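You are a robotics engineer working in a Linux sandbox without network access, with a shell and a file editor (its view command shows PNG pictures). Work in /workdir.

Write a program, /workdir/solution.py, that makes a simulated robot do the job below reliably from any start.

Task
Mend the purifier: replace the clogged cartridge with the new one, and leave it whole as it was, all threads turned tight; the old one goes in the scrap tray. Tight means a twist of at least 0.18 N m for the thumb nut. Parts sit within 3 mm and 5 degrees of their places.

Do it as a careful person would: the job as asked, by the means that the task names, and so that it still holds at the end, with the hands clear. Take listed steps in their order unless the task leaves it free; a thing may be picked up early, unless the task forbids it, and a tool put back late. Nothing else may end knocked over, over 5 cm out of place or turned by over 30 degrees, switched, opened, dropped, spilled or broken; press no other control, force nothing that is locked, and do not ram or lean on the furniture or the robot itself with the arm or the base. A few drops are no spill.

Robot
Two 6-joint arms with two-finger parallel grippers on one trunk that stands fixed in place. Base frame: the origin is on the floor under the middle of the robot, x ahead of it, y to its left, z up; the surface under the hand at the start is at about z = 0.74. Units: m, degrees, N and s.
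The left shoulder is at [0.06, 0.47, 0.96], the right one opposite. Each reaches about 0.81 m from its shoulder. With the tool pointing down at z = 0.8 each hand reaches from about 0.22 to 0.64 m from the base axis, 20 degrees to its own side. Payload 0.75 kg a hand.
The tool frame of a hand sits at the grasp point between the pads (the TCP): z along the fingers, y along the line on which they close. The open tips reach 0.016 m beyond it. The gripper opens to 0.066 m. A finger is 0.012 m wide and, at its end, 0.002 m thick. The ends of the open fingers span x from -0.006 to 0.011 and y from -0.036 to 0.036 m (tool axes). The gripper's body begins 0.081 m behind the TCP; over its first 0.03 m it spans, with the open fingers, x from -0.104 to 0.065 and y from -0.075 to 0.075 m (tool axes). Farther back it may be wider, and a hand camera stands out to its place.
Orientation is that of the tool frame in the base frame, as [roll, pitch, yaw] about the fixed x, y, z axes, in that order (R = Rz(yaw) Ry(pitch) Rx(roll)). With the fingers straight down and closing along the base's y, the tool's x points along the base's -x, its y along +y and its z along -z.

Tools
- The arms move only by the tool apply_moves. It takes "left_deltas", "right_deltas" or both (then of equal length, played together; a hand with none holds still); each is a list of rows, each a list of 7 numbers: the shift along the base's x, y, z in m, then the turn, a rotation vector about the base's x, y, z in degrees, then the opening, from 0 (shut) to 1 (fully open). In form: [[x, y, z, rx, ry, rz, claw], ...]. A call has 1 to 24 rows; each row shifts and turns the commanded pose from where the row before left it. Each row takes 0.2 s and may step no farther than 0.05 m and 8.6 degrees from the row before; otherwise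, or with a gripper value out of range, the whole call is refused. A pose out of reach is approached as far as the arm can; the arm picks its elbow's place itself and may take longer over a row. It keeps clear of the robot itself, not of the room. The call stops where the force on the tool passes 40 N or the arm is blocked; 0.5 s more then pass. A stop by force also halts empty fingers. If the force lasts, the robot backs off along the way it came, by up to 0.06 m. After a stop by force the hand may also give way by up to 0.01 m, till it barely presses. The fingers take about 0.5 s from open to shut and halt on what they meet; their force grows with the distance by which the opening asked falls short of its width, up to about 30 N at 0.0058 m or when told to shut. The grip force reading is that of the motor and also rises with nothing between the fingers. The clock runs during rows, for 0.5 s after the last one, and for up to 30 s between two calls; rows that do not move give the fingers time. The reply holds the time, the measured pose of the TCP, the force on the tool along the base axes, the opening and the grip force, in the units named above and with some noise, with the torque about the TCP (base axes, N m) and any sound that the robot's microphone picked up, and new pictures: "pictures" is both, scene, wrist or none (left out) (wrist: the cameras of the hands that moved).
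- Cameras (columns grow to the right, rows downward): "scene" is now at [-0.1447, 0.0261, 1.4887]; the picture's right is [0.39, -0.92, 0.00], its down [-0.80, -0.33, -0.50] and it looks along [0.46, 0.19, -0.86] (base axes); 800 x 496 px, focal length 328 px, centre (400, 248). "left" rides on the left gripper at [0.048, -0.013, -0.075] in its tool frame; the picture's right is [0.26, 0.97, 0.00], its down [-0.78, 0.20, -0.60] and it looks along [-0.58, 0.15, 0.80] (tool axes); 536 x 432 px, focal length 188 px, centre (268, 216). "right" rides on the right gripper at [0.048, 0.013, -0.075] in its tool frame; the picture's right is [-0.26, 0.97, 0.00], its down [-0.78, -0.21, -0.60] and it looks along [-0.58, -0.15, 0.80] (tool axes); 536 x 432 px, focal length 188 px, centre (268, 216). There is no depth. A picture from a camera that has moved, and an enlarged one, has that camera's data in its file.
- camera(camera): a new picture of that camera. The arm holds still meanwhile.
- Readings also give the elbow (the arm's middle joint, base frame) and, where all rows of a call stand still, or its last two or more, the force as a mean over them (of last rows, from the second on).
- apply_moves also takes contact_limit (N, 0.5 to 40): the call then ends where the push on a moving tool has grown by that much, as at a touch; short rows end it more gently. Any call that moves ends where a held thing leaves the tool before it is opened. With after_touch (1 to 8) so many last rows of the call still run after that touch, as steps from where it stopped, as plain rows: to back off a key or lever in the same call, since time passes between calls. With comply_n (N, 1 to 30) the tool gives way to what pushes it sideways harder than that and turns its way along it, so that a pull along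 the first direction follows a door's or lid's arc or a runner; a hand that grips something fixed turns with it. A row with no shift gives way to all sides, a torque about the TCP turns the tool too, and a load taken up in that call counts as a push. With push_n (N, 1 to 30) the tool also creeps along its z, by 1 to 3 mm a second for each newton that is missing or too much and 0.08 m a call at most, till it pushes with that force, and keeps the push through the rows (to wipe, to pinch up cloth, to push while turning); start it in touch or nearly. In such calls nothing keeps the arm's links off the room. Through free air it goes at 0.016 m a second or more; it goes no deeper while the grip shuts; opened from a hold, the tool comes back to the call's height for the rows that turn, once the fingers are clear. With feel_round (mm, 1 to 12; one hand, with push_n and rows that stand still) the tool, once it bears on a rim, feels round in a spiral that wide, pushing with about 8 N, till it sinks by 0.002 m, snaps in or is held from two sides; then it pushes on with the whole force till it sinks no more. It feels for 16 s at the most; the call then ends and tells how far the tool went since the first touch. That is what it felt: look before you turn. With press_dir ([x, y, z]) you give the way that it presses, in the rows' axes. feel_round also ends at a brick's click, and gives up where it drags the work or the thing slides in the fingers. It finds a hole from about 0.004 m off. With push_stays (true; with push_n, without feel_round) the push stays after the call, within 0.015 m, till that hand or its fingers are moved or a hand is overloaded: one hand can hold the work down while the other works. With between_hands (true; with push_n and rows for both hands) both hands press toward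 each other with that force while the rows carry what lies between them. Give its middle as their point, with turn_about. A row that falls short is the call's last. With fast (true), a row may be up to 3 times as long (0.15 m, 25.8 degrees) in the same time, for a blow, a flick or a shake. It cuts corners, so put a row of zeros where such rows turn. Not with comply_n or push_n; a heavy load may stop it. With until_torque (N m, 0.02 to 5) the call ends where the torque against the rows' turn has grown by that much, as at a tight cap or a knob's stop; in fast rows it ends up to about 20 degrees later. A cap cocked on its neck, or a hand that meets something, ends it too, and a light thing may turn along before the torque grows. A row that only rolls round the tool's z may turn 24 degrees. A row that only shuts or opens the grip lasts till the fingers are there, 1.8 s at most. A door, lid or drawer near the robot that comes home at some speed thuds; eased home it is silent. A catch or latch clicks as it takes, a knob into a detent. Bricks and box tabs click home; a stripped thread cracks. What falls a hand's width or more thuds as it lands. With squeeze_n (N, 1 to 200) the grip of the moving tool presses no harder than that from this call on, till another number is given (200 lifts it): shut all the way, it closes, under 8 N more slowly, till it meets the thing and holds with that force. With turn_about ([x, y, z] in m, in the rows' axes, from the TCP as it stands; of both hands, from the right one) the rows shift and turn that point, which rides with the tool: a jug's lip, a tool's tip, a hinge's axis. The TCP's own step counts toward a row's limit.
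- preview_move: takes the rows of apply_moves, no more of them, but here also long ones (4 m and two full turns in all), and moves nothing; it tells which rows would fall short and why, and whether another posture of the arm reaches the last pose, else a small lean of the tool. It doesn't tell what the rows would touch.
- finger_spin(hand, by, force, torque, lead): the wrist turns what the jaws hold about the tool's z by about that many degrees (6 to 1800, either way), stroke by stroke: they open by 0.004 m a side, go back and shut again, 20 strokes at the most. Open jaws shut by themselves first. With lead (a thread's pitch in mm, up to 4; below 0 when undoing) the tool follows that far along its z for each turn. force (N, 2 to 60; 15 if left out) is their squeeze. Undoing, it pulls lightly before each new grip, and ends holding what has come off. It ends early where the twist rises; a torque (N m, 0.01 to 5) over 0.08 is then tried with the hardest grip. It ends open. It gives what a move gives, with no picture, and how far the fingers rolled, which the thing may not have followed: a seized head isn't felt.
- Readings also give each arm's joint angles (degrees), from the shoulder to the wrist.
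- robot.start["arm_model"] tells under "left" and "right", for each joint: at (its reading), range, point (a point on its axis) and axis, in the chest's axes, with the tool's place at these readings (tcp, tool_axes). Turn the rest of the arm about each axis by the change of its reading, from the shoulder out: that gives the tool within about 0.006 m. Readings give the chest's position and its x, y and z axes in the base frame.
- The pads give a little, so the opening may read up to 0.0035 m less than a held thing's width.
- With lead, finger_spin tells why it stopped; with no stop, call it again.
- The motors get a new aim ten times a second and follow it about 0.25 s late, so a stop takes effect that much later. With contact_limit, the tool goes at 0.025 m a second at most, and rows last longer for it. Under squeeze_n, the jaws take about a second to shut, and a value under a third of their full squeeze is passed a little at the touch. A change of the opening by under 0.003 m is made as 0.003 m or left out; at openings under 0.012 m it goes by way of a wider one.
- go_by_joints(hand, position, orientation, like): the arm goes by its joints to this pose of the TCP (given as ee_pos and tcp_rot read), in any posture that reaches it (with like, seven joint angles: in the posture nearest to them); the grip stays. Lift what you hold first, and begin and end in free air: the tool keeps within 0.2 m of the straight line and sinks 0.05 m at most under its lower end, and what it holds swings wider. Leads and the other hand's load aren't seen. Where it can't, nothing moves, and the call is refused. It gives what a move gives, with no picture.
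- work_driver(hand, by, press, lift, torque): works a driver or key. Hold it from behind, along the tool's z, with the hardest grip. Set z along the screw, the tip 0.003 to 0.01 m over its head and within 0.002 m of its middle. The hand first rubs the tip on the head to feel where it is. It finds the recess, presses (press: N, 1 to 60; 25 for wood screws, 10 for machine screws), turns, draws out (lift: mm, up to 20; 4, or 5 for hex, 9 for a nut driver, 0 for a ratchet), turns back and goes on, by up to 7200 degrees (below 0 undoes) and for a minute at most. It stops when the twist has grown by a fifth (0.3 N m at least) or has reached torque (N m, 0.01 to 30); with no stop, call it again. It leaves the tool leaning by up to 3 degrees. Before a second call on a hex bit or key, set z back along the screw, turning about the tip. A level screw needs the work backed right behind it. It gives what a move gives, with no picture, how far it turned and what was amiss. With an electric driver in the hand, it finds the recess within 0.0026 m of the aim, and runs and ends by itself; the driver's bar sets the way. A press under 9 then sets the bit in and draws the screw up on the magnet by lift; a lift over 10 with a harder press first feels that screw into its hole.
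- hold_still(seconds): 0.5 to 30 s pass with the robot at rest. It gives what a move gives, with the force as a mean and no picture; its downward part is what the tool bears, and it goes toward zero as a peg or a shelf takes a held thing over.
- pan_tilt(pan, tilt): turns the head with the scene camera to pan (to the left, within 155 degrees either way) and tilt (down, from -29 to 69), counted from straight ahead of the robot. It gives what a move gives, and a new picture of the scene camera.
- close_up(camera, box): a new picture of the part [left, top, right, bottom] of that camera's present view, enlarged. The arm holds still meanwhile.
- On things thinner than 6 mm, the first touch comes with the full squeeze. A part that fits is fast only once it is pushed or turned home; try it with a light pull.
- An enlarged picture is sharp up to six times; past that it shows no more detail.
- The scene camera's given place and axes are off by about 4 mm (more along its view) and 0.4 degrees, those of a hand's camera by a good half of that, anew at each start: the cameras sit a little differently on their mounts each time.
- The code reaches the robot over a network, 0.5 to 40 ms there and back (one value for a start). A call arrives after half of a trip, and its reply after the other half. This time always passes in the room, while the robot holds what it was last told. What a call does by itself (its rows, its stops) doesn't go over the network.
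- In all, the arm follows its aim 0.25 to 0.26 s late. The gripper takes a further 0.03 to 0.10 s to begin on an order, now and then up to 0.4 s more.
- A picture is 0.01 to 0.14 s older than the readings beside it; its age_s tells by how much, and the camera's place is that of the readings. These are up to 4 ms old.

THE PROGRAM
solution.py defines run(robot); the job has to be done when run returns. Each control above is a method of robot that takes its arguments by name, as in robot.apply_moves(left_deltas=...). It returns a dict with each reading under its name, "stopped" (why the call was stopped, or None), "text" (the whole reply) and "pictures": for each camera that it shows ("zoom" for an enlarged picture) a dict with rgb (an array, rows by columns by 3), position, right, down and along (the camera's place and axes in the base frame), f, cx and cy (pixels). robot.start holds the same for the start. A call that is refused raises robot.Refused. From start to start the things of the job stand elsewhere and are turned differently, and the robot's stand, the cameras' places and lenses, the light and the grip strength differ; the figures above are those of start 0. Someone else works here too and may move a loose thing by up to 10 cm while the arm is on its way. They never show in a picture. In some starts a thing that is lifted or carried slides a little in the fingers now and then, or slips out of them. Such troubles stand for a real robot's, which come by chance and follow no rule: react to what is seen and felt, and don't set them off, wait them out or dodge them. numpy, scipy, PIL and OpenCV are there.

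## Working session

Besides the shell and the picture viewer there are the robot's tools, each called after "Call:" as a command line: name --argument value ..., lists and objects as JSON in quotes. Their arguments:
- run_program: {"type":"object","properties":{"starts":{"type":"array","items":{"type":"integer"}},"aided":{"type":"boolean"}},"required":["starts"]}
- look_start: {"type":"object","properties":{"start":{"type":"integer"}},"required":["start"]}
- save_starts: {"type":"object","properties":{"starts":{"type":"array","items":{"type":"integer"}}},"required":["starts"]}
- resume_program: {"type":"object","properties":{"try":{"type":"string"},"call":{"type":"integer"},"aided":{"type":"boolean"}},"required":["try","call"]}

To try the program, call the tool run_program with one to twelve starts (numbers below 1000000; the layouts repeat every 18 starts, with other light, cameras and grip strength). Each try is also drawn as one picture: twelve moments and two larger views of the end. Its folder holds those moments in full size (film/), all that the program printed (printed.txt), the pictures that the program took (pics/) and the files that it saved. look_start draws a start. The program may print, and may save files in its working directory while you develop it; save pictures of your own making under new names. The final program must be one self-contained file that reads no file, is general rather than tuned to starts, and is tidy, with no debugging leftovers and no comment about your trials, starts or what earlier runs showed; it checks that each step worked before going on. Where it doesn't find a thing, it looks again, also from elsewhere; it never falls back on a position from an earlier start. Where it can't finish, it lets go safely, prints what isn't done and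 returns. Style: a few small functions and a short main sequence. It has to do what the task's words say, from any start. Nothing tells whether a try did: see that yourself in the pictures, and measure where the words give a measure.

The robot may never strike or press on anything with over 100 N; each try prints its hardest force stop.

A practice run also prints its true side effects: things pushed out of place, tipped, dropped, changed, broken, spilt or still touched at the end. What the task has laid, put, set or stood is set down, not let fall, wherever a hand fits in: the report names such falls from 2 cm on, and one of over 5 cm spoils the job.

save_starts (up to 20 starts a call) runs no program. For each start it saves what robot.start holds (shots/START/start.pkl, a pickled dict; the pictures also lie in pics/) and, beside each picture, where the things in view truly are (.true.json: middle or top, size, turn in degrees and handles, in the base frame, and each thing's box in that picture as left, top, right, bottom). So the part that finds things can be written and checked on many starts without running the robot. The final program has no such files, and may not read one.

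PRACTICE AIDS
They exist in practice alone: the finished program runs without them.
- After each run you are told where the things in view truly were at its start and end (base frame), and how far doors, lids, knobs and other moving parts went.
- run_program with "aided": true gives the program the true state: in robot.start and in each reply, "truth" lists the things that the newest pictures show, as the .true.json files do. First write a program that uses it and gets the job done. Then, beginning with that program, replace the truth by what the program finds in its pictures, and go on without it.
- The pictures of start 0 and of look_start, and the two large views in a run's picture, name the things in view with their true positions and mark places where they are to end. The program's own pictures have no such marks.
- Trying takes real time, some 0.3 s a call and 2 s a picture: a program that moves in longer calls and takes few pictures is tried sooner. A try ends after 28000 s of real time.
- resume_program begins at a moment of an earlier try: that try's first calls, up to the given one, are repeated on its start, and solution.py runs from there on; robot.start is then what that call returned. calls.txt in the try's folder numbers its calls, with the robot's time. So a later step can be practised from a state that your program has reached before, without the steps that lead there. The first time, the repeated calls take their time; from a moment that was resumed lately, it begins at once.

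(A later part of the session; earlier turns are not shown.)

```bash
cd /workdir && sed -n 1,520p solution.py
```

```text
"""Replace the clogged cartridge of a water purifier, guided by the hand cameras.

All parts are round, so each is found by laying its outline on the edges of a picture. Both arms are first calibrated
on the closed purifier. One hand then takes the parts off the rod and puts them back; the other helps with the
cartridges. The job itself is listed in steps(), at the end. Shapes are given in millimetres, all else in metres.
"""
import copy
import itertools
from contextlib import suppress
from functools import partial

import cv2
import numpy as np
from scipy import ndimage
from scipy.optimize import least_squares
from scipy.spatial import ConvexHull
from scipy.spatial.transform import Rotation

UP = np.array([0.0, 0.0, 1.0])
JOINTS = [0, 1, 3, 4, 5, 6]  # the six readings that belong to real joints
FRICTION = np.radians([0.05, 0.74, 0.28, 0.02, 0.11, 0.1])  # how far each joint trails its aim
SAG = np.radians([0.0, -1.0, -0.45, 0.0, -0.05, 0.0])  # the lead that each joint needs against its load
TOUCH = 6.0  # upward force on the tool that means contact
OPEN = 0.066  # the gripper's widest gap
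TABLE = 0.74
ROD = 0.142  # height of the tip of the purifier's threaded rod


class Trouble(Exception):
    """A step did not work."""


# ---- Geometry and arm motion ----

def unit(v):
    return v / np.linalg.norm(v, axis=-1, keepdims=True)


def best(options):
    """The option with the highest first entry."""
    return max(options, key=lambda option: option[0])


def turn(rotvec):
    return Rotation.from_rotvec(rotvec).as_matrix()


def rotvec(R):
    return Rotation.from_matrix(R).as_rotvec()


def align(a, b):
    """The least turn that brings direction a onto direction b."""
    normal = np.cross(a, b)
    return turn(unit(normal + 1e-12) * np.arctan2(np.linalg.norm(normal), a @ b))


def shift(before, after):
    """The row that takes one pose to another."""
    return np.r_[after[0] - before[0], np.degrees(rotvec(after[1] @ before[1].T))]


def heading_of(v):
    return np.arctan2(v[1], v[0])


def tool_axes(heading, lean=0.0):
    """Fingers down, camera behind them as seen along the heading, tips leaning forward."""
    return Rotation.from_euler("yz", [-lean, heading]).as_matrix() @ np.diag([-1.0, 1.0, -1.0])


class Arm:
    """One arm, moved in true coordinates: its readings plus calibrated joint offsets."""

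    def __init__(self, robot, side):
        self.robot, self.side = robot, side
        self.sign = 1 if side == "left" else -1
        model, chest = robot.start["arm_model"][side], np.array(robot.start["chest position"])
        self.axes = unit(np.array(model["axis"])[JOINTS])
        self.points = np.array(model["point"])[JOINTS] + chest
        self.home = np.radians(model["at"])[JOINTS]
        self.limits = np.radians(model["range"])[JOINTS]
        self.home_pose = np.array(model["tcp"]) + chest, turn(rotvec(np.array(model["tool_axes"]).T))
        self.points[5], self.axes[5] = self.home_pose[0], -self.sign * self.home_pose[1][:, 2]
        self.offsets, self.claw, self.load = np.zeros(6), 1.0, None
        self.note(robot.start)
        self.aim, self.sag, self.adrift = self.read + SAG, SAG, True
        p, R = self.fk(self.read)[:2]
        picture = robot.start["pictures"][side]
        self.eye = (picture["position"] - p) @ R
        self.eye_axes = turn(rotvec(R.T @ np.stack([picture["right"], picture["down"], picture["along"]], 1)))

    def fk(self, q):
        """Tool position, tool axes and Jacobian at these joint angles."""
        R, t, axes, points = np.eye(3), np.zeros(3), [], []
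        for axis, point, r in zip(self.axes, self.points, turn(self.axes * (q - self.home)[:, None])):
            axes.append(R @ axis)
            points.append(R @ point + t)
            R, t = R @ r, t + R @ (point - r @ point)
        p = R @ self.home_pose[0] + t
        return p, R @ self.home_pose[1], np.r_[np.cross(axes, p - np.array(points)).T, np.transpose(axes)]

    def ik(self, p, R, q):
        for _ in range(40):
            here, axes, J = self.fk(q)
            step = np.linalg.solve(J.T @ J + 2e-5 * np.eye(6), J.T @ np.r_[p - here, rotvec(R @ axes.T)])
            q = q + step / max(1.0, np.abs(step).max() / 0.3)
            q[2] = max(q[2], np.radians(6))
            if np.abs(step).max() < 1e-5:
                break
        return q

    def note(self, reply):
        self.reply, self.width = reply, reply[self.side + "_width"]
        self.support, self.torque = reply[self.side + "_wrist_force"][2], reply[self.side + "_moment"][2]
        R = Rotation.from_euler("xyz", reply[self.side + "_tcp_rot"], degrees=True).as_matrix()
        self.read = self.ik(np.array(reply[self.side + "_ee_pos"]), R,
                            np.radians(reply[self.side + "_joint angles"])[JOINTS])

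    @property
    def pose(self):
        return self.fk(self.read + self.offsets)[:2]

    def bearing(self, p):
        return heading_of(p - self.points[1])

    def spare_reach(self, p, R):
        """How much farther the wrist could go before the elbow is too straight to steer well."""
        return 0.59 - np.linalg.norm(p - 0.2 * R[..., 2] - self.points[1], axis=-1)

    def solve(self, p, R):
        """Joint angles for this pose, with the wrist unflipped and its roll in range."""
        q = np.array([-self.sign * self.bearing(p - 0.2 * R[:, 2]), 0.3, 1.4, 1.6 * (R[2, 2] > -0.5), 1.4, 0.0])
        axes = self.fk(q)[1]
        q[5] = -self.sign * np.arctan2(R[:, 0] @ axes[:, 1], R[:, 0] @ axes[:, 0])
        q = self.ik(p, R, q)
        q[5] = (q[5] + np.pi) % (2 * np.pi) - np.pi
        return q

    def meets_body(self, p, R):
        """Whether the robot's own body is in the way of coming down to this pose."""
        low, axes = self.fk(self.solve(p, R) - self.offsets + self.sag)[:2]
        rows = [[*shift(self.fk(self.aim), (low + UP * 0.17, axes)), self.claw], [0, 0, -0.174, 0, 0, 0, self.claw]]
        return "robot's body" in self.robot.preview_move(**{self.side + "_deltas": np.array(rows).tolist()})["text"]

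    def move(self, p, R, step=0.035, touch=False, **options):
        """Go in a straight line, leading each joint by its friction so that none hangs back."""
        start = q = self.read
        p0, swing = self.pose[0], self.solve(p, R) - self.offsets - start
        axes = [self.fk(start + self.offsets + share * swing)[1] for share in np.linspace(0, 1, 9)]
        turned = 8 * max(np.linalg.norm(rotvec(a @ b.T)) for a, b in zip(axes, axes[1:]))
        count = int(np.ceil(max(np.linalg.norm(p - p0) / step, turned / 0.11, 1)))
        lag, rows, aim = self.aim - self.sag - q, [], self.fk(self.aim)
        for share in np.arange(1, count + 1) / count:
            axes = self.fk(start + self.offsets + share * swing)[1]
            new = self.ik(p0 + share * (p - p0), axes, q + self.offsets) - self.offsets
            way = np.sign(new - q) * (np.abs(new - q) * count > 6e-4)
            lag = np.where(way == 0, 0.8 * np.clip(lag, -FRICTION, FRICTION), way * FRICTION)
            q, before, aim = new, aim, self.fk(new + lag + self.sag)
            row = shift(before, aim)
            parts = int(max(np.linalg.norm(row[:3]) / 0.049, np.linalg.norm(row[3:]) / 8.5)) + 1
            rows += [[*row / parts, self.claw]] * parts
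        self.aim = q + lag + self.sag
        rest = [[0, 0, 0, 0, 0, 0, self.claw]] * (1 + 2 * int(np.abs(swing).max() / count > 0.025))
        if self.play(rows + rest, **options) and not touch:
            self.learn(way * (way * (self.read - start) > 0.002))
        return not self.reply["stopped"]

    def learn(self, way):
        """After a move through free air, put down to sag whatever friction does not explain."""
        seen = self.aim - self.sag - self.read
        if self.support < TOUCH and not self.adrift:
            self.sag = self.sag + 0.5 * (seen - np.where(way == 0, np.clip(seen, -FRICTION, FRICTION), way * FRICTION))

    def anchor(self):
        """The motors' aim wanders, and a stop loses it: give them a new one where the arm stands."""
        p, R = self.fk(self.read + SAG)[:2]
        self.note(self.robot.go_by_joints(
            hand=self.side, position=p.tolist(), like=self.reply[self.side + "_joint angles"],
            orientation=Rotation.from_matrix(R).as_euler("xyz", degrees=True).tolist()))
        self.aim, self.sag, self.adrift = self.ik(p, R, self.read), SAG, False

    def trim(self, goal, point, level=False):
        """Bring this point of the tool over the goal, or also to its level, with the joints that have the least play."""
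        for count in range(8):
            p, R, J = self.fk(self.read + self.offsets)
            error = goal - p - R @ point
            if np.linalg.norm(error * [1, 1, level]) > 0.025:
                raise Trouble(f"the {self.side} arm does not get to its place")
            rising = level and abs(error[2]) > 0.0012 and (error[2] > 0 or self.support < TOUCH)
            if not rising and (count > 2 or np.linalg.norm(error[:2]) < 0.0006):
                break
            levers = (J[:3].T + np.cross(J[3:].T, R @ point)) * np.outer([1, 0, rising, 0, 1, 0], [1, 1, rising])
            change, start = error @ np.linalg.pinv(levers), self.read
            way = np.sign(change) * (np.abs(change) * np.linalg.norm(levers, axis=1) > 0.00025)
            before = self.fk(self.aim)
            self.aim = np.where(way == 0, self.aim, start + change + way * FRICTION + self.sag)
            self.play([[*shift(before, self.fk(self.aim)), self.claw], [0] * 6 + [self.claw]])
            self.learn(way * (way * (self.read - start) > 0))

    @property
    def twist(self):
        """The wrist's roll in degrees, anticlockwise as seen from behind the hand."""
        return self.sign * np.degrees(self.read[5])

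    def roll(self, degrees, step=23.0, **options):
        """Turn the last joint alone."""
        count = int(abs(degrees) / step) + 1
        row = [0, 0, 0, *(-self.fk(self.aim)[1][:, 2] * degrees / count), self.claw]
        self.aim = self.aim + np.radians([0, 0, 0, 0, 0, self.sign * degrees])
        return self.play([row] * count, **options)

    def play(self, rows, **options):
        """Run these rows; false if they were stopped."""
        for first in range(0, len(rows), 24):
            some = np.array(rows[first:first + 24], float).tolist()
            self.note(self.robot.apply_moves(**{self.side + "_deltas": some}, **options))
            if self.reply["stopped"] or "out of reach" in self.reply["text"]:
                self.aim, self.adrift = self.read + self.sag, True
            if self.lost_load:
                raise Trouble(f"the {self.load.name} slipped out of the fingers")
            if self.reply["stopped"]:
                return False
        return True

    @property
    def lost_load(self):
        return self.load is not None and self.width < self.load.width - 0.006

    def grip(self, width):
        self.claw = float(np.clip(width / OPEN, 0, 1))
        self.play([[0, 0, 0, 0, 0, 0, self.claw]], squeeze_n=200)

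    def release(self, width):
        """Stop pressing, then open the fingers."""
        self.move(*self.pose, touch=True)
        self.grip(width)

    def look(self, at=None, around=0.0):
        """A picture of the hand camera, enlarged on these points and what is around them if there are any."""
        if at is None:
            return View(self, self.robot.camera(camera=self.side)["pictures"][self.side])
        whole = self.robot.start["pictures"][self.side]
        p, R = self.pose
        seen = (np.atleast_2d(at) - p - R @ self.eye) @ R @ self.eye_axes
        scale = whole["f"] / np.maximum(seen[:, 2:], 0.02)
        uv = seen[:, :2] * scale + [whole["cx"], whole["cy"]]
        low, high = (uv - around * scale).min(0), (uv + around * scale).max(0)
        size = np.array(whole["rgb"].shape[1::-1])
        half = size / 2 * np.clip(1.25 * ((high - low) / size).max(), 0.25, 0.8)
        middle = np.clip((low + high) / 2, half, size - half)
        box = np.r_[middle - half, middle + half].round().astype(int).tolist()
        return View(self, self.robot.close_up(camera=self.side, box=box)["pictures"]["zoom"])

    def travel(self, p, R):
        """Rise above all that stands on the table, go across and come down to this pose."""
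        here, axes = self.pose
        height = TABLE + 0.165 + (max(self.load.in_hand[0][2], 0.018) if self.load else 0.018)
        if np.linalg.norm((p - here)[:2]) > 0.015 or np.linalg.norm(rotvec(R @ axes.T)) > 0.45:
            if here[2] < height - 0.005:
                self.go(self.within_reach(np.r_[here[:2], height], axes), axes)
            self.anchor()
            if p[2] < height - 0.005:
                self.go(self.within_reach(np.r_[p[:2], height], R), R)
        self.go(p, R)
        if self.adrift:
            self.anchor()

    def within_reach(self, p, R):
        inward = unit((self.points[1] - p) * [1, 1, 0])
        while self.spare_reach(p, R) < 0:
            p = p + 0.002 * inward
        return p

    def go(self, p, R, **options):
        if not self.move(p, R, **options):
            raise Trouble(f"the {self.side} arm was stopped: {self.reply['stopped']}")

    def withdraw(self):
        rest = np.array([0.28, 0.34 * self.sign, 1.06])
        if self.adrift or np.linalg.norm(self.pose[0] - rest) > 0.03:
            self.travel(rest, tool_axes(0))


# ---- Seeing ----

class View:
    """A hand camera's picture, with the camera's calibrated place."""

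    def __init__(self, arm, picture):
        self.arm, self.read, self.width, self.rgb = arm, arm.read, arm.width, picture["rgb"]
        self.f, self.centre = picture["f"], np.array([picture["cx"], picture["cy"]]) - 0.5
        self.place()
        self.find_edges()

    def find_edges(self):
        self.log = np.log(cv2.GaussianBlur(self.rgb.astype(np.float32), (0, 0), 1.0) + 15)
        self.slopes = [cv2.Sobel(self.log, -1, *order) / 8 for order in ((1, 0), (0, 1))]

    def coarse(self, X, size):
        """This view, shrunk so that a pixel spans at least this size at X."""
        shrink, view = min((X - self.eye) @ self.axes[:, 2] / self.f / size, 1.0), copy.copy(self)
        view.rgb = cv2.resize(self.rgb, None, fx=max(shrink, 0.05), fy=max(shrink, 0.05), interpolation=cv2.INTER_AREA)
        view.f, view.centre = self.f * shrink, (self.centre + 0.5) * shrink - 0.5
        view.find_edges()
        return view

    def place(self):
        self.tcp, self.tool = self.arm.fk(self.read + self.arm.offsets)[:2]
        self.eye, self.axes = self.tcp + self.tool @ self.arm.eye, self.tool @ self.arm.eye_axes

    def pixel(self, X):
        seen = (X - self.eye) @ self.axes
        return seen[..., :2] / np.maximum(seen[..., 2:], 1e-3) * self.f + self.centre

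    def sample(self, image, uv):
        uv = uv.astype(np.float32)
        return cv2.remap(image, uv[..., 0], uv[..., 1], cv2.INTER_LINEAR)

    def edge(self, uv, normal):
        """Colour change across an edge, for rows of pixels with one normal to a row."""
        gx, gy = (self.sample(slope, uv) for slope in self.slopes)
        return np.linalg.norm(gx * normal[:, None, :1] + gy * normal[:, None, 1:], axis=-1)

    def shows(self, X):
        """Which points lie in the picture and not behind a finger."""
        uv = self.pixel(X)
        shown = np.all((uv > 3) & (uv < np.array(self.rgb.shape[1::-1]) - 4), axis=-1)
        for side in (1, -1):
            start, end = (((P - self.tcp) @ self.tool) * [1, side, 1] - [0, self.width / 2, 0] for P in (X, self.eye))
            a, b = (P @ FINGER_PLANES[:, :3].T + FINGER_PLANES[:, 3] - 0.0008 for P in (start, end))
            share = a / (a - b + 1e-12)
            enter = np.where(a > b, share, 0).max(-1).clip(0)
            leave = np.where(a < b, share, 1).min(-1)
            shown &= enter >= leave
        return shown


# The corners of a finger, in tool axes, from its pad outward.
FINGER = np.array([(8.7, 0, 16), (-1, 0, 16), (8.7, 2.6, 16), (-1, 2.6, 16), (-26, 6, -50), (-26, 30, -50),
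                   (22, 6, -45), (22, 29, -45), (33, 6, -55), (33, 30, -55), (-26, 6, -74), (22, 6, -72),
                   (-26, 34, -74), (22, 34, -72)]) / 1000
FINGER_PLANES = ConvexHull(FINGER).equations


class Shape:
    """A round thing: solid cylinders (radius, foot, top) and the rims (radius, height) that show as edges."""

    def __init__(self, solids, rims, sides=()):
        self.solids, self.rims, self.sides = (
            np.reshape(rows, (-1, size)) / 1000 for rows, size in ((solids, 3), (rims, 2), (sides, 3)))

    def under(self, other, height):
        """This shape with another one set on it at that height."""
        return Shape(*(1000 * np.r_[mine, its + height * (np.arange(its.shape[1]) > 0)] for mine, its in
                       ((self.solids, other.solids), (self.rims, other.rims), (self.sides, other.sides))))

    def hides(self, P, eye):
        d = eye - P
        hidden = np.zeros(len(P), bool)
        for radius, foot, top in self.solids:
            t0, t1 = np.sort([(foot + 2e-4 - P[:, 2]) / d[:, 2], (top - 2e-4 - P[:, 2]) / d[:, 2]], 0).clip(0, 1)
            t = np.clip(-(P * d)[:, :2].sum(1) / (d * d)[:, :2].sum(1), t0, t1)
            hidden |= (t1 > t0) & (np.linalg.norm((P + t[:, None] * d)[:, :2], axis=1) < radius - 2e-4)
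        return hidden

    def outline(self, eye):
        """Points and directions of the edges that show from this eye, in the thing's own axes."""
        P, T = [], []
        for radius, height in self.rims:
            a = np.linspace(0, 2 * np.pi, int(24 + radius * 2500), endpoint=False)
            P.append(np.c_[radius * np.cos(a), radius * np.sin(a), 0 * a + height])
            T.append(np.c_[-np.sin(a), np.cos(a), 0 * a])
        for radius, foot, top in self.sides:
            z = np.arange(foot + 0.001, top, 0.003)
            for a in heading_of(eye) + np.array([1, -1]) * np.arccos(min(1, radius / np.hypot(*eye[:2]))):
                P.append(np.c_[0 * z + radius * np.cos(a), 0 * z + radius * np.sin(a), z])
                T.append(np.tile(UP, (len(z), 1)))
        P, T = np.concatenate(P), np.concatenate(T)
        keep = ~self.hides(P, eye)
        return P[keep], T[keep]


def trace(view, shape, p, R, cover=None):
    """The shape's visible edge points at this pose, their pixels and their normals in the picture."""
    P, T = shape.outline((view.eye - p) @ R)
    X, T = P @ R.T + p, T @ R.T
    keep = view.shows(X)
    if cover:
        keep &= ~cover[0].hides((X - cover[1]) @ cover[2], (view.eye - cover[1]) @ cover[2])
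    return with_normals(view, X[keep], T[keep])


def with_normals(view, X, T):
    uv = view.pixel(X)
    along = unit(view.pixel(X + 1e-4 * T) - uv + 1e-12)
    return X, uv, np.c_[-along[:, 1], along[:, 0]]


def pixel_rates(view, X, uv, normal, moves):
    """How fast each edge point crosses its edge in the picture under each of these moves."""
    return np.stack([((view.pixel(X + 1e-5 * move) - uv) * normal).sum(1) / 1e-5 for move in moves], 1)


def best_shifts(view, X, normal, plane, reach):
    """Scores and shifts along the two axes of this plane that lay these edge points best on real edges."""
    pixels = reach * view.f / ((X.mean(0) - view.eye) @ view.axes[:, 2])
    steps = np.linspace(-reach, reach, 2 * int(min(abs(pixels), 20)) + 3)
    shifts = np.stack(np.meshgrid(steps, steps), -1).reshape(-1, 2) @ plane.T
    strength = view.edge(view.pixel(X[::2, None] + shifts), normal[::2])
    score = (strength / (strength + 0.04)).mean(0).reshape(len(steps), -1)
    score = (score * (score == ndimage.maximum_filter(score, 5))).ravel()
    return [(score[peak], shifts[peak]) for peak in np.argsort(-score)[:3]]


def edge_offsets(view, uv, normal, spread):
    """How far the nearest real edge lies from each point, and how much to trust it."""
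    steps = np.arange(-2.5 * spread - 1, 2.5 * spread + 1.1, 0.5)
    strength = view.edge(uv[:, None] + steps[:, None] * normal[:, None], normal)
    a, b, c = strength[:, :-2], strength[:, 1:-1], strength[:, 2:]
    peak = (b > a) & (b >= c)
    offset = np.where(peak, steps[1:-1] + 0.25 * (a - c) / np.minimum(a - 2 * b + c, -1e-9), 0)
    weight = peak * b ** 2 / (b ** 2 + 0.03 ** 2) * np.exp(-0.5 * (offset / spread) ** 2)
    weight /= np.maximum(weight.sum(1, keepdims=True), 1)
    return (weight * offset).sum(1) / (weight.sum(1) + 1e-9), weight.sum(1)


def refine(view, shape, pose, guess, slack, spreads, cover=None):
    """Pull a pose onto the picture's edges; slack is how far its place and tilt may be from the guess."""
    p, R = pose
    for spread in spreads:
        X, uv, normal = trace(view, shape, p, R, cover)
        if len(X) < 20:
            return 0.0, *guess
        offset, weight = edge_offsets(view, uv, normal, spread)
        J = pixel_rates(view, X, uv, normal, list(np.eye(3)) + [np.cross(axis, X - p) for axis in R.T[:2]])
        gone = np.r_[p - guess[0], (rotvec(R @ guess[1].T) @ R)[:2]]
        A = J.T * weight / spread ** 2 * min(1, 60 / len(X))
        step = np.linalg.solve(A @ J + np.diag(slack ** -2.0), A @ offset - gone / slack ** 2)
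        p, R = p + step[:3], turn(R[:, :2] @ step[3:]) @ R
    return weight.mean(), p, R


def spaced(extent, gap):
    """Evenly spaced values from minus to plus this extent, or just zero if it is small against the gap."""
    count = round(extent / gap)
    return np.arange(-count, count + 1) * extent / max(count, 1)


def fit(view, shape, p, R=np.eye(3), reach=0.01, depth=0.003, tilt=0.001, cover=None):
    """Quality, foot point and axes of a shape that stands within reach of this pose and about at its level."""
    frame = np.eye(3) if view.tool[2, 2] < -0.7 else view.tool
    radius, height = shape.rims.mean(0)
    middle, level = p + R[:, 2] * height, frame[:, 2]
    coarse, fine = view.coarse(middle, max(0.001, reach / 30)), view.coarse(middle, 0.00025)
    slack, drop = np.r_[0.03 + (depth - 0.03) * np.abs(level), tilt * np.ones(2)], (middle - view.eye) @ level
    starts, fits = [(1.0, p, R)], []
    for zoom, *leans in itertools.product(1 + spaced(depth / abs(drop), 0.0018 / radius),
                                          *(spaced(extent, 0.002 / height) for extent in slack[3:])):
        axes = turn(R[:, :2] @ leans) @ R
        foot = view.eye + (middle - view.eye) * zoom - axes[:, 2] * height
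        X, _, normal = trace(coarse, shape, foot, axes, cover)
        if len(X) >= 20:
            starts += [(score, foot + way, axes) for score, way in best_shifts(coarse, X, normal, frame[:, :2], reach)]
    for _, *start in sorted(starts, key=lambda start: -start[0])[:5 + len(starts) // 8]:
        start = refine(coarse, shape, start, (p, R), slack, (2, 2, 1.5, 1, 1, 0.7), cover)[1:]
        fits.append(refine(fine, shape, start, (p, R), slack, (3, 2, 1.5, 1, 1), cover))
    return best([(0.0, p, R)] + fits)


def fit_fingers(view, eye):
    """Quality, place and axes of the camera on the hand that lay the open fingertips' outlines on the picture."""
    lines = [((8.7, 0, 16), (-9.6, 0, 0)), ((-0.9, 0, 16), (-7.8, 2.1, -22)), ((8.7, 2.6, 16), (4.5, 9.3, -22))]
    share, skew = np.linspace(0.08, 0.92, 14)[:, None], np.zeros(3)
    P = np.concatenate([((a + share * d) / 1000 + [0, view.width / 2, 0]) * [1, s, 1] for s in (1, -1) for a, d in lines])
    T = np.repeat([unit(np.multiply(d, [1, s, 1])) for s in (1, -1) for _, d in lines], len(share), 0)
    for spread in (0, 8, 6, 4, 3, 2, 1.5, 1, 1):
        R = view.tool @ turn(-skew)
        X, uv, normal = with_normals(view, (P - eye) @ R.T + view.eye, T @ R.T)
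        if spread:
            offset, weight = edge_offsets(view, uv, normal, spread)
            weight = weight * view.edge((uv + offset[:, None] * normal)[:, None], normal)[:, 0].clip(0, 0.1) * 10
        else:
            way = best_shifts(view, X, normal, view.axes[:, :2], 0.009)[0][1]
            offset, weight = ((view.pixel(X + way) - uv) * normal).sum(1), np.ones(len(X))
        J = -pixel_rates(view, X, uv, normal, list(R.T) + [np.cross(axis, X - view.eye) for axis in R.T])
        stiff = np.repeat([1e5, (400 * (spread or 100)) ** 2], 3)
        step = np.linalg.solve(J.T * weight @ J + np.diag(stiff), J.T * weight @ offset - stiff * np.r_[0, 0, 0, skew])
        eye, skew = eye + step[:3], skew + step[3:]
    return weight.mean(), eye, turn(skew) @ view.tool.T @ view.axes


def calibrate_camera(arm):
    """Find how the camera sits on the hand, with another ground behind the fingers if need be."""
    for p in [arm.pose[0]] + [np.array([0.3, y * arm.sign, 1.06]) for y in (0.2, 0.42)]:
        arm.travel(p, tool_axes(0))
        view = arm.look(p - 0.008 * UP, 0.033)
        quality, *mount = best(fit_fingers(view, arm.eye + arm.eye_axes[:, 2] * depth)
                               for depth in np.linspace(-0.012, 0.012, 9))
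        if quality > 0.82:
            arm.eye, arm.eye_axes = mount
            return
    raise Trouble(f"the {arm.side} camera does not show the fingertips clearly")


def calibrate_joints(arm, sights):
    """Find the joint offsets under which all these sights show one upright purifier on the table."""
    seen = [(view.read, (p + 0.13 * R[:, 2] - view.tcp) @ view.tool, R[:, 2] @ view.tool) for view, p, R in sights]

    def misfit(x):
        errors = [x[:6] / np.radians([1.0, 1.0, 1.0, 3.0, 3.0, 2.0]), [(x[8] - TABLE) / 0.003]]
        for read, top, axis in seen:
            p, R = arm.fk(read + x[:6])[:2]
            errors += [(p + R @ top - x[6:] - 0.13 * UP) / 0.0004, (R @ axis)[:2] / 0.002]
        return np.concatenate(errors)

    x = least_squares(misfit, np.r_[arm.offsets, sights[0][1]], loss="soft_l1", x_scale=0.01).x
    arm.offsets = x[:6]
    for view, _, _ in sights:
        view.place()
```

```bash
cd /workdir && sed -n 520,1030p solution.py
```

```text
        view.place()
    return x[6:]


CLOSED = [(62, 0, 18.3), (58.3, 0, 22), (29, 22, 130.5), (27.5, 130, 132), (14, 137, 147)]
FOOT = Shape(CLOSED, [(62, 18.3), (58.3, 22)])
HEAD = Shape(CLOSED, [(29, 122), (29, 130.5), (4.1, 147)], [(29, 122, 130.5)])
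WHOLE = FOOT.under(HEAD, 0)
ARC = np.linspace(0, np.pi, 17)
SPOUT = np.r_[[(14.5, 46, z) for z in range(30, 105, 10)],
              np.c_[43.5 - 29 * np.cos(ARC), 46 + 0 * ARC, 111 + 26.5 * np.sin(ARC)]] / 1000


def fit_whole(view, near):
    """The closed purifier as seen through a camera whose tilt is not known yet."""
    foot, axes = fit(view, FOOT, near, reach=0.06, depth=0.02, tilt=0.05)[1:]
    head = fit(view, HEAD, foot, axes, reach=0.015, depth=0.01)[1] + 0.13 * axes[:, 2]
    pose = foot, align(UP, head - foot)
    return refine(view, WHOLE, pose, pose, np.array([0.02, 0.02, 0.02, 0.1, 0.1]), (5, 4, 3, 3, 2, 2, 1.5, 1, 1, 1))


def find_spout(views, foot):
    """The spout's path from the purifier's foot: the turn at which edges run along it rather than across."""
    def score(path):
        X, T, total = path + foot, unit(np.gradient(path, axis=0)), 0.0
        for view in views:
            keep = view.shows(X) & ~WHOLE.hides(path, view.eye - foot)
            if keep.any():
                _, uv, normal = with_normals(view, X[keep], T[keep])
                half = 0.004 * view.f / ((X[keep] - view.eye) @ view.axes[:, 2:])
                band = uv[:, None] + normal[:, None] * (half * np.linspace(-1, 1, 13))[..., None]
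                along = (view.edge(band, normal) - view.edge(band, normal[:, ::-1] * [1, -1])).mean(1)
                total += (along / (np.abs(along) + 0.05)).sum()
        return total

    return max((SPOUT @ turn(UP * yaw).T for yaw in np.radians(np.arange(0, 360, 3))), key=score)


# The table as a map of small cells.
CELL = 0.005
GRID = np.stack(np.meshgrid(np.arange(0.15, 0.7, CELL), np.arange(-0.6, 0.6, CELL), [TABLE], indexing="ij"), -1)[:, :, 0]


def cell_at(point):
    return tuple(np.round((point - GRID[0, 0])[:2] / CELL).astype(int))


def from_above(view, height=0.0):
    """Which cells show at this height, and how much redder, bluer and lighter than the table they are."""
    X = GRID + UP * height
    shown = view.shows(X)
    red, green, blue = np.moveaxis(view.sample(view.log, view.pixel(X)), -1, 0)
    tint = np.stack([red - green, blue - green, green])
    if not shown.any():
        return shown, *tint
    wood = shown & (tint[1] <= np.percentile(tint[1][shown], 45))
    return shown, *(tint - np.median(tint[:, wood], axis=1)[:, None, None])


def blur(values, shown, size):
    total, weight = (ndimage.gaussian_filter(1.0 * field, size / CELL) for field in (values * shown, shown))
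    return total / (weight + 1e-3)


def patches(view, radius, height):
    """Points of the table over which something of about this size stands out, the clearest first."""
    shown, red, blue, light = from_above(view, height)
    odd = ((np.abs(blue) > 0.14) | (light < -0.7)) & (red < 0.25)
    score = (blur(odd, shown, 0.5 * radius) - blur(odd, shown, 1.5 * radius)) * shown
    peaks = (score == ndimage.maximum_filter(score, 7)) & (score > 0.2)
    return GRID[peaks][np.argsort(-score[peaks])]


def room_on_table(views):
    """For each cell, how far the bare table reaches around it."""
    bare = np.zeros(GRID.shape[:2], bool)
    for view in views:
        shown, red, blue, light = from_above(view)
        bare |= shown & (blur(red, shown, 0.005) < 0.05) & (np.abs(blur(blue, shown, 0.004)) < 0.12) & (light > -0.6)
    return ndimage.distance_transform_edt(np.pad(ndimage.binary_opening(bare), 1))[1:-1, 1:-1] * CELL


def tray_middle(view):
    """The middle of the red tray's floor, and how much of the tray shows around it."""
    shown, red, _, _ = from_above(view, 0.02)
    inside = ndimage.distance_transform_edt(ndimage.binary_closing(shown & (red > 0.25))) * CELL
    cell = np.unravel_index(ndimage.gaussian_filter(inside, 2).argmax(), inside.shape)
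    return GRID[cell] + UP * 0.004, inside[cell]


# ---- The parts and the bench ----

BASE = Shape(CLOSED[:2] + [(35, 22, 30), (4, 30, 142)], 1000 * FOOT.rims)
NUT = Shape([(8.5, 0, 5), (13.5, 5, 15)], [(13.7, 14), (12.9, 15), (4.25, 15), (13.7, 4.5), (8.5, 0)],
            [(13.9, 5, 14), (8.5, 0, 4.5)])
NECK = 0.0045  # the narrow part under the nut's knurl
UPTURNED_NUT = Shape([(13.5, 5, 15)], [(13.7, 14), (12.9, 15), (5.25, 15 + 1000 * NECK), (13.7, 4.5)], [(13.9, 5, 14)])
# The clear housing is a tube with a loose lid; they are carried as one as long as they stay together.
HOUSING = Shape([(29, 0, 108.5), (27.5, 108, 110)], [(29, 100), (29, 108.5), (27.5, 110), (4.75, 110), (29, 0)],
                [(29, 0, 108.5)])
BRIM = Shape(1000 * HOUSING.solids, [(29, 100), (29, 108.5), (27.5, 110)], [(29, 100, 108.5)])
WALL = Shape(1000 * HOUSING.solids, [(29, 0)], [(29, 0, 100)])
TUBE = Shape([(29, 0, 100)], [(29, 100), (26, 100), (29, 0)], [(29, 0, 100)])
LID = Shape([(26, 0, 6), (29, 6, 14.5), (27.5, 14, 16)], [(29, 6), (29, 14.5), (27.5, 16), (4.75, 16)], [(29, 6, 14.5)])
BLOCK = Shape([(20, 0, 22)], [(20, 22), (20, 0), (4.75, 20.5), (6.4, 22)], [(20, 0, 22)])
RING = Shape([(17, 0, 8)], [(17, 8), (17, 0), (5.8, 8)])
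CARTRIDGE = Shape([(20, 0, 6), (19, 6, 54), (20, 54, 60)],
                  [(20, 60), (20, 54), (20, 6), (20, 0), (6.4, 60), (6.4, 0)], [(19.5, 6, 54)])
LOOKOUTS = [(0.31, 0.10, 0.0), (0.36, 0.22, 0.2), (0.33, 0.34, 0.0), (0.40, 0.40, 0.1), (0.28, 0.22, -0.1)]  # x, y, lean
TRUNK = [(0.0, 0.0, 0.215, 0.87), (-2.0, 0.0, 2.19, 0.81)]  # the robot's own stand, as obstacles
MEETING = np.array([0.31, 0.0, 1.03])  # where the hands pass things to each other
NUDGES = [0.0007 * np.sqrt(k) * np.array([np.cos(2.4 * k), np.sin(2.4 * k), 0]) for k in range(16)]  # a search spiral
TIPPING = np.radians([-32, 43])  # the hand's lean before and after tipping a part over
SEEN_KNURLED, SEEN, SEATED, FOUND = 0.35, 0.42, 0.48, 0.6  # share of an outline that has to lie on edges
STROKE = 158  # the wrist rolls this many degrees to either side
LEAD = 0.00125 * 2 * STROKE / 360  # how far the nut travels in one stroke
PULL = 7.0  # a pull that only a thread withstands
TIGHT = 0.3  # the 0.18 N m asked for, plus the wrist's friction and a margin


class Part:
    """A part: its height on the purifier, the height at which the pads take it, and where it is now."""

    def __init__(self, name, shape, seat, hold, pad_x=0.003):
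        self.name, self.shape, self.seat, self.hold = name, shape, seat, hold
        self.radius, _, self.height = shape.solids.max(0)
        self.width, self.opening = 2 * self.radius, min(2 * self.radius + 0.016, OPEN)
        self.pad, self.small = np.array([pad_x, 0.0, 0.010]), shape in (NUT, RING, BLOCK)
        self.foot, self.axes, self.upturned, self.spot = None, np.eye(3), False, None
        self.in_hand, self.lean, self.lift, self.sink = None, 0.0, 0.0, 0.0

    @property
    def middle(self):
        return self.foot + self.axes[:, 2] * self.height / 2

    @property
    def lying(self):
        return abs(self.axes[2, 2]) < 0.5

    @property
    def stands(self):
        return not self.lying and not self.upturned

    @property
    def heading(self):
        return heading_of(self.axes[:, 2])

    @property
    def ground(self):
        """The level of what it rests on."""
        return self.middle[2] - self.radius if self.lying else self.foot[2] + NECK * self.upturned

    def tcp(self, R):
        """Where the tool goes to take it, with the fingertips clear of the ground."""
        p = self.foot + self.axes[:, 2] * self.hold - R @ self.pad
        return p + UP * (max(0.0, self.ground + 0.0027 - (p + FINGER[:2] @ R.T)[:, 2].min()) - self.sink)

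    def hides(self, point, eye):
        return self.shape.hides(np.array([point - self.foot]) @ self.axes, (eye - self.foot) @ self.axes)[0]

    def flip(self):
        self.foot, self.axes = self.foot + self.axes[:, 2] * self.height, self.axes * [1, -1, -1]

    def ride(self, arm):
        """Take the pose that the hand gives it."""
        p, R = arm.pose
        self.foot, self.axes = p + R @ self.in_hand[0], R @ self.in_hand[1]

    @property
    def across(self):
        return abs(self.in_hand[1][2, 2]) < 0.5

    def sit_in(self, arm):
        p, R = arm.pose
        self.in_hand = (self.foot - p) @ R, R.T @ self.axes


class Bench:
    """What is known of the table and the things on it."""

    def __init__(self, robot):
        self.robot, self.arms = robot, [Arm(robot, "left"), Arm(robot, "right")]
        self.body = Part("purifier", FOOT, 0.0, 0.0)
        self.nut = Part("thumb nut", NUT, 0.132, 0.0125, pad_x=0.0015)
        self.housing = Part("housing", HOUSING, 0.022, 0.084)
        self.lid = Part("lid", LID, 0.116, 0.013)
        self.block = Part("carbon block", BLOCK, 0.098, 0.0115)
        self.ring = Part("centring ring", RING, 0.090, 0.004)
        self.old = Part("clogged cartridge", CARTRIDGE, 0.030, 0.045)
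        self.new = Part("new cartridge", CARTRIDGE, 0.030, 0.045)
        self.stack = [self.old, self.ring, self.block, self.housing, self.nut]
        self.loose = []
        self.worker = self.spout = self.room = self.tray = None
        self.lean = 0.0

    def nearest_arm(self, p):
        return min(self.arms, key=lambda arm: np.linalg.norm(p - arm.points[1]))

    def other(self, arm):
        return self.arms[arm is self.arms[0]]

    def holder(self, part):
        return next((arm for arm in self.arms if arm.load is part), None)

    def lean_for(self, part):
        """How far the working hand leans with this part; the nut is turned about the hand's own axis."""
        return self.lean * (part is not self.nut)

    def place_stack(self):
        for part in self.stack:
            part.foot, part.axes = self.body.foot + UP * (part.seat + part.lift), np.eye(3)

    def shape(self):
        """The purifier with the parts that are on it now; those that have play on the rod only hide its edges."""
        shape = BASE
        for part in self.stack:
            solid = Shape([1000 * np.array([part.radius, 0, part.height + 0.01 * (part is self.nut)])], [])
            shape = shape.under(HOUSING if part.shape is HOUSING else solid, part.seat)
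        return shape

    def obstacles(self):
        """Upright cylinders as x, y, radius and top."""
        rows = TRUNK + [(*self.body.foot[:2], radius, TABLE + top) for radius, _, top in self.shape().solids]
        rows += [(x, y, 0.008, z + 0.005) for x, y, z in self.spout[8::2] + self.body.foot]
        rows += [(*part.middle[:2], part.radius + 0.015 * part.lying, part.foot[2] + part.height) for part in self.loose]
        return np.array(rows)


# ---- Choosing postures and places ----

def hand_points(opening):
    """Points on the fingers and in the gripper's body, in tool axes."""
    finger = np.concatenate([np.linspace(FINGER[a], FINGER[b], 7) for a, b in ((2, 9), (3, 5), (0, 8), (1, 4), (5, 9))])
    finger = finger + [0, opening / 2, 0]
    body = [point for count, levels in ((11, [-0.078]), (5, [-0.11, -0.14, -0.17, -0.2])) for point in
            itertools.product(np.linspace(-0.104, 0.065, count), np.linspace(-0.075, 0.075, count), levels)]
    return np.r_[finger, finger * [1, -1, 1], body]


def margins(bench, arm, part, point, R, rise):
    """For each of these tool axes, the room and the reach that are left with the pads at this point."""
    p, things = point - R @ part.pad, bench.obstacles()
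    things = things[np.linalg.norm(things[:, :2] - point[:2], axis=1) > 0.02]
    X = (hand_points(part.opening) @ R.transpose(0, 2, 1) + p[:, None])[:, :, None]
    clear = np.maximum(np.linalg.norm(X[..., :2] - things[:, :2], axis=-1) - things[:, 2], X[..., 2] - things[:, 3])
    spare = np.minimum(arm.spare_reach(p, R), arm.spare_reach(p + UP * rise, R))
    return np.minimum(clear.min((1, 2)), spare + 0.01).clip(max=0.025)


def posture(bench, arm, part, point, lean, rise=0.06, headings=None, ask=False):
    """The margin and the tool axes of the best way to bring the pads to this point and lift them from it.

    For several leans at one heading, the hand leans sideways: that keeps the wrist from going straight.
    With ask, a way that passes close to the robot's stand has to be cleared by a preview.
    """
    if headings is None:
        turns = [-90, -75, 75, 90] if np.ndim(lean) else np.arange(-135, 136, 15)
        headings = arm.bearing(point) + np.radians(turns)
    R = np.array([[tool_axes(heading, each) for heading in headings] for each in np.atleast_1d(lean)])
    awkward = np.abs((headings - arm.bearing(point) + np.pi) % (2 * np.pi) - np.pi)
    margin = np.min([margins(bench, arm, part, point, axes, rise) for axes in R], 0) - 0.003 * awkward - (awkward > 2.6)
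    for room, axes in sorted(zip(margin, R[0]), key=lambda way: -way[0])[:8]:
        if not (ask and point[0] < 0.27 and arm.meets_body(point - axes @ part.pad, axes)):
            return room, axes
    return -1.0, R[0, margin.argmax()]


def rod_posture(bench, part, lean):
    point = bench.body.foot + UP * (part.seat + part.hold)
    return posture(bench, bench.worker, part, point, lean, ROD + 0.01 - part.seat)


def free_spot(bench, arm, part, lean, booked=()):
    """The place on the bare table where this hand has the most room for this part."""
    choice = (-1.0, None)
    others = [(other, other.middle) for other in bench.loose] + [(other, other.spot) for other in booked]
    for spot, room in zip(GRID[::2, ::2].reshape(-1, 3), bench.room[::2, ::2].ravel()):
        limits = [0.025, room - part.radius - 0.015, spot[0] - 0.225, 0.25 * (0.60 - spot[0]),
                  np.linalg.norm(spot - arm.points[1]) - 0.31]
        penalty = 0.02 * np.linalg.norm(spot - arm.points[1]) + 0.04 * max(0.0, 0.32 - spot[0])
        for other, place in others:
            gap = np.linalg.norm((spot - place)[:2]) - part.radius - other.radius
            limits.append(gap - (0.055 if {part, other} == {bench.housing, bench.block} else 0.02))
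            penalty += 0.05 * max(0.0, 0.14 - gap) * (bench.housing in (part, other))
        if min(limits) - penalty > max(choice[0], -0.035):
            margin = min(*limits, posture(bench, arm, part, spot + UP * part.hold, lean, 0.165)[0])
            choice = best([choice, (margin - penalty, spot)])
    if choice[0] < -0.035:
        raise Trouble(f"there is no room for the {part.name}")
    return choice[1]


# ---- Finding things ----

def wide_views(bench, arm, near=None, count=len(LOOKOUTS)):
    """Pictures of the table from one place after another, the first from over this point."""
    poses = [(np.array([x, y * arm.sign, 1.06]), tool_axes(0, lean)) for x, y, lean in LOOKOUTS[:count]]
    if near is not None:
        R = tool_axes(arm.bearing(near))
        poses.insert(0, (arm.within_reach(np.r_[near[:2], 1.05] + 0.02 * R[:, 0], R), R))
    for p, R in poses:
        arm.travel(p, R)
        yield arm.look()


def lies(bench, part, point):
    """The poses in which a part may rest over this point of the table, each with the slack of its level and tilt."""
    yield point + UP * 0.006, np.eye(3), *((0.02, 0.05) if part is bench.body else (0.008, 0.003))
    if part is bench.ring:
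        yield point + UP * bench.block.height, np.eye(3), 0.005, 0.003
    if part.shape is CARTRIDGE or part.small and bench.room[cell_at(point)] > 0:
        for heading in np.radians(np.arange(0, 360 if part is bench.nut else 180, 30)):
            axis = np.array([np.cos(heading), np.sin(heading), 0])
            foot = point + UP * part.radius - axis * part.height / 2
            yield foot, np.c_[UP, np.cross(axis, UP), axis], 0.005, (0.2, 0.003)


def on_its_head(view, nut):
    """An upturned nut looks like an upright one sunk by its neck; it is told by its hole, which opens higher up."""
    view = view.coarse(nut.foot, 0.00025)
    holes = [trace(view, Shape([], 1000 * shape.rims[2]), nut.foot, nut.axes) for shape in (NUT, UPTURNED_NUT)]
    top, neck = (best_shifts(view, X, normal, np.eye(3)[:, :2], 0.001)[0][0] for X, _, normal in holes)
    return neck > top - 0.15


def examine(bench, view, part, point):
    """Quality, foot and axes of each way that the part may rest there; a fit that is much hidden counts less."""
    cover = None if part is bench.body else (bench.shape(), bench.body.foot, np.eye(3))
    for p, R, depth, tilt in lies(bench, part, point):
        quality, p, R = fit(view, part.shape, p, R, 0.025, depth, tilt, cover)
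        shown = len(trace(view, part.shape, p, R, cover)[0]) / len(part.shape.outline((view.eye - p) @ R)[0])
        yield quality * min(1.0, shown / 0.7), p, R


def sightings(bench, part):
    """Search the table with one hand's camera and then the other's: each view and pose that look like the part.

    The bare tube has no colour to go by, so it is looked for along the way that it was carried.
    """
    last = part.foot
    first = bench.arms[0] if last is None else bench.nearest_arm(last)
    known = [other for other in [bench.body] + bench.loose if other is not part and other.foot is not None
             and {part, other} != {bench.ring, bench.block}]
    for arm in (first, bench.other(first)):
        bench.other(arm).withdraw()
        for view in wide_views(bench, arm, last):
            points = patches(view, part.radius, min(part.height / 2, 0.03))
            points = [point for point in (np.linspace(last, bench.body.foot, 5) if part.shape is TUBE else points)
                      if all(np.linalg.norm((point - other.middle)[:2]) > other.radius + 0.01 for other in known)]
            for point, close in [(point, arm.look(point + UP * 0.03, part.radius + 0.04)) for point in points[:4]]:
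                quality, foot, axes = best(examine(bench, close, part, point))
                middle = foot + axes[:, 2] * part.height / 2
                if quality > FOUND - 0.05 * part.small and not any(other.hides(middle, close.eye) for other in known):
                    yield close, foot, axes


def find(bench, part):
    """Take the first sighting of a part; one of a small part has to stand a second look from nearer by."""
    last = part.foot, part.axes
    for view, part.foot, part.axes in sightings(bench, part):
        if not part.small:
            return
        part.upturned = part is bench.nut and not part.lying and on_its_head(view, part)
        part.foot = part.foot + UP * max(0.0, TABLE - part.ground)
        R = tool_axes(view.arm.bearing(part.foot))
        view.arm.travel(view.arm.within_reach(np.r_[part.foot[:2], TABLE + 0.19] + 0.02 * R[:, 0], R), R)
        if see(view.arm, part, 0.008):
            return
    part.foot, part.axes = last
    raise Trouble(f"the {part.name} is nowhere to be seen")


def find_tray(bench):
    for arm in bench.arms[::-1]:
        for view in wide_views(bench, arm, bench.tray):
            middle, inside = tray_middle(view)
            if inside > 0.045:
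                bench.tray = middle
                return arm.withdraw()
        arm.withdraw()
    raise Trouble("the scrap tray is nowhere to be seen")


def calibrate(bench, arm):
    """Look at the closed purifier from four sides and fit the arm's joint offsets to what shows."""
    foot, views = bench.body.foot, []
    bench.other(arm).withdraw()
    for back, side, height in ((0.07, 0.0, 0.27), (0.04, 0.6, 0.22), (0.04, -0.6, 0.22), (0.03, 0.0, 0.2)):
        R = tool_axes(arm.bearing(foot) + side)
        p = arm.within_reach(foot + UP * height + (back + 0.02) * R[:, 0], R)
        arm.travel(p, R)
        arm.play([[0, 0, 0, 0, 0, 0, arm.claw]])
        views.append(arm.look([foot + UP * 0.02, foot + UP * 0.13], 0.07))
        sights = [(view, *fit_whole(view, foot)) for view in views]
        sights = [(view, p, R) for view, quality, p, R in sights if quality > FOUND]
        if sights:
            foot = calibrate_joints(arm, sights)
        for view in views:
            view.place()
    if len(sights) < 2:
        raise Trouble("the purifier does not show clearly")
    return foot, views


def reconcile(arms, feet):
    """Turn each arm's reckoning about its first joint till both put the purifier at the same place."""
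    levers = np.array([np.cross(arm.axes[0], foot - arm.points[0]) for arm, foot in zip(arms, feet)])
    turns = np.linalg.solve(levers[:, :2].T * [1, -1], (feet[1] - feet[0])[:2])
    for arm, angle in zip(arms, turns):
        arm.offsets[0] += angle
    return feet[1] + levers[1] * turns[1]


def survey(bench):
    """Calibrate both arms on the purifier, then find the free table, the tray and the new cartridge."""
    for arm in sorted(bench.arms, key=lambda arm: -arm.sign * arm.pose[0][1]):
        arm.withdraw()
    for arm in bench.arms:
        calibrate_camera(arm)
    find(bench, bench.body)
    bench.worker = bench.nearest_arm(bench.body.foot)
    arms = bench.other(bench.worker), bench.worker
    feet, views = zip(*(calibrate(bench, arm) for arm in arms))
    bench.spout = find_spout(views[1], feet[1])
    bench.body.foot = reconcile(arms, feet)
    leans = np.radians([0, 6, 12, 18, 24])
    bench.lean = max(leans, key=lambda lean: min(rod_posture(bench, bench.housing, lean)[0], 0.012) - 0.001 * lean)
    bench.room = room_on_table(list(wide_views(bench, bench.worker, count=3)))
    bench.worker.withdraw()
    find_tray(bench)
    find(bench, bench.new)
    bench.loose = [bench.new]


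def see_purifier(bench, reach=0.008):
    """Correct the purifier's place at the height of the rod's tip; it slides easily."""
    arm, body, cover = bench.worker, bench.body, None
    if arm.load:
        arm.load.ride(arm)
        cover = arm.load.shape, arm.load.foot, arm.load.axes
    view = arm.look([body.foot + UP * 0.02, body.foot + UP * 0.08], 0.06)
    quality, foot, axes = fit(view, bench.shape(), body.foot, reach=reach, depth=0.002, tilt=0.004, cover=cover)
    if quality < SEEN:
        raise Trouble("the purifier is not where it was")
    body.foot = foot + (axes[:, 2] - UP) * 0.13
    bench.place_stack()


def see(arm, part, reach, depth=0.003, tilt=0.003, least=SEEN, shape=None):
    """Correct a part's pose from a new picture; false if it is not there."""
    view = arm.look([part.foot, part.foot + part.axes[:, 2] * part.height], part.radius + reach)
    shape = shape or (UPTURNED_NUT if part.upturned else part.shape)
    quality, foot, axes = fit(view, shape, part.foot, part.axes, reach, depth, tilt)
    if quality > least:
        part.foot, part.axes = foot, axes
    return quality > least


def see_lid(bench, arm, view):
    """Place the held housing by its lid. If the fingers have the lid alone, the two go separately from now on."""
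    housing, lid, (p, R) = bench.housing, bench.lid, arm.pose
    rise = lid.seat - housing.seat
    guess = housing.foot + housing.axes[:, 2] * rise + 0.012 * R[:, 2]
    quality, lid.foot, lid.axes = fit(view, LID, guess, housing.axes, 0.01, 0.016, 0.15)
    if quality < FOUND:
        return
    pose = fit(view, HOUSING, lid.foot - lid.axes[:, 2] * rise, lid.axes, 0.002, 0.002, 0.02)[1:]
    wall = refine(view.coarse(lid.foot, 0.00025), WALL, pose, pose, np.ones(5), [1.5])[0]
    (housing.foot, housing.axes), slid = pose, (lid.foot - p) @ R[:, 2]
    if slid > 0.025 or slid > 0.004 and wall < FOUND:
        arm.load, lid.lean = lid, housing.lean
        lid.sit_in(arm)
        housing.shape, housing.foot, housing.axes = TUBE, bench.body.foot, np.eye(3)
        bench.loose.append(housing)
        raise Trouble("the housing slipped out from under its lid")


def see_held(bench, arm):
    """Measure how the load sits between the fingers; it may have slid, and a cartridge may have swung as well."""
    part, (p, R) = arm.load, arm.pose
    part.ride(arm)
    view = arm.look([part.foot, part.foot + part.axes[:, 2] * part.height], part.radius + 0.01)
    if part.shape is HOUSING:
        see_lid(bench, arm, view)
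    tilt, swings = 0.005 if part.small else 0.03, range(-50, 51, 10) if part.shape is CARTRIDGE else [0]
    fits = [(SEEN, part.foot, part.axes), fit(view, part.shape, part.foot, part.axes, 0.006, 0.004, tilt)]
    for swing in turn(np.outer(np.radians(swings), R[:, 1])):
        foot = p + swing @ (part.foot - p) + 0.005 * R[:, 2]
        quality, *pose = fit(view, part.shape, foot, swing @ part.axes, 0.02, 0.012, tilt)
        if quality > FOUND - 0.04:
            fits.append((quality - 0.04, *pose))
    _, part.foot, part.axes = best(fits)
    part.sit_in(arm)


# ---- Taking, passing and putting down ----

def shut_on(arm, part):
    """Shut the free fingers and make sure by their gap that they hold this part; else aim higher or lower next."""
    if arm.support < TOUCH:
        arm.grip(0)
    if not -0.0045 < arm.width - part.width < 0.002:
        part.sink += 0.001 * np.sign(part.width - arm.width)
        raise Trouble(f"the fingers missed the {part.name}")


def take(bench, arm, part):
    shut_on(arm, part)
    part.sit_in(arm)
    part.in_hand[0][1] = -part.in_hand[1][1, 2] * part.hold
    arm.load = part
```

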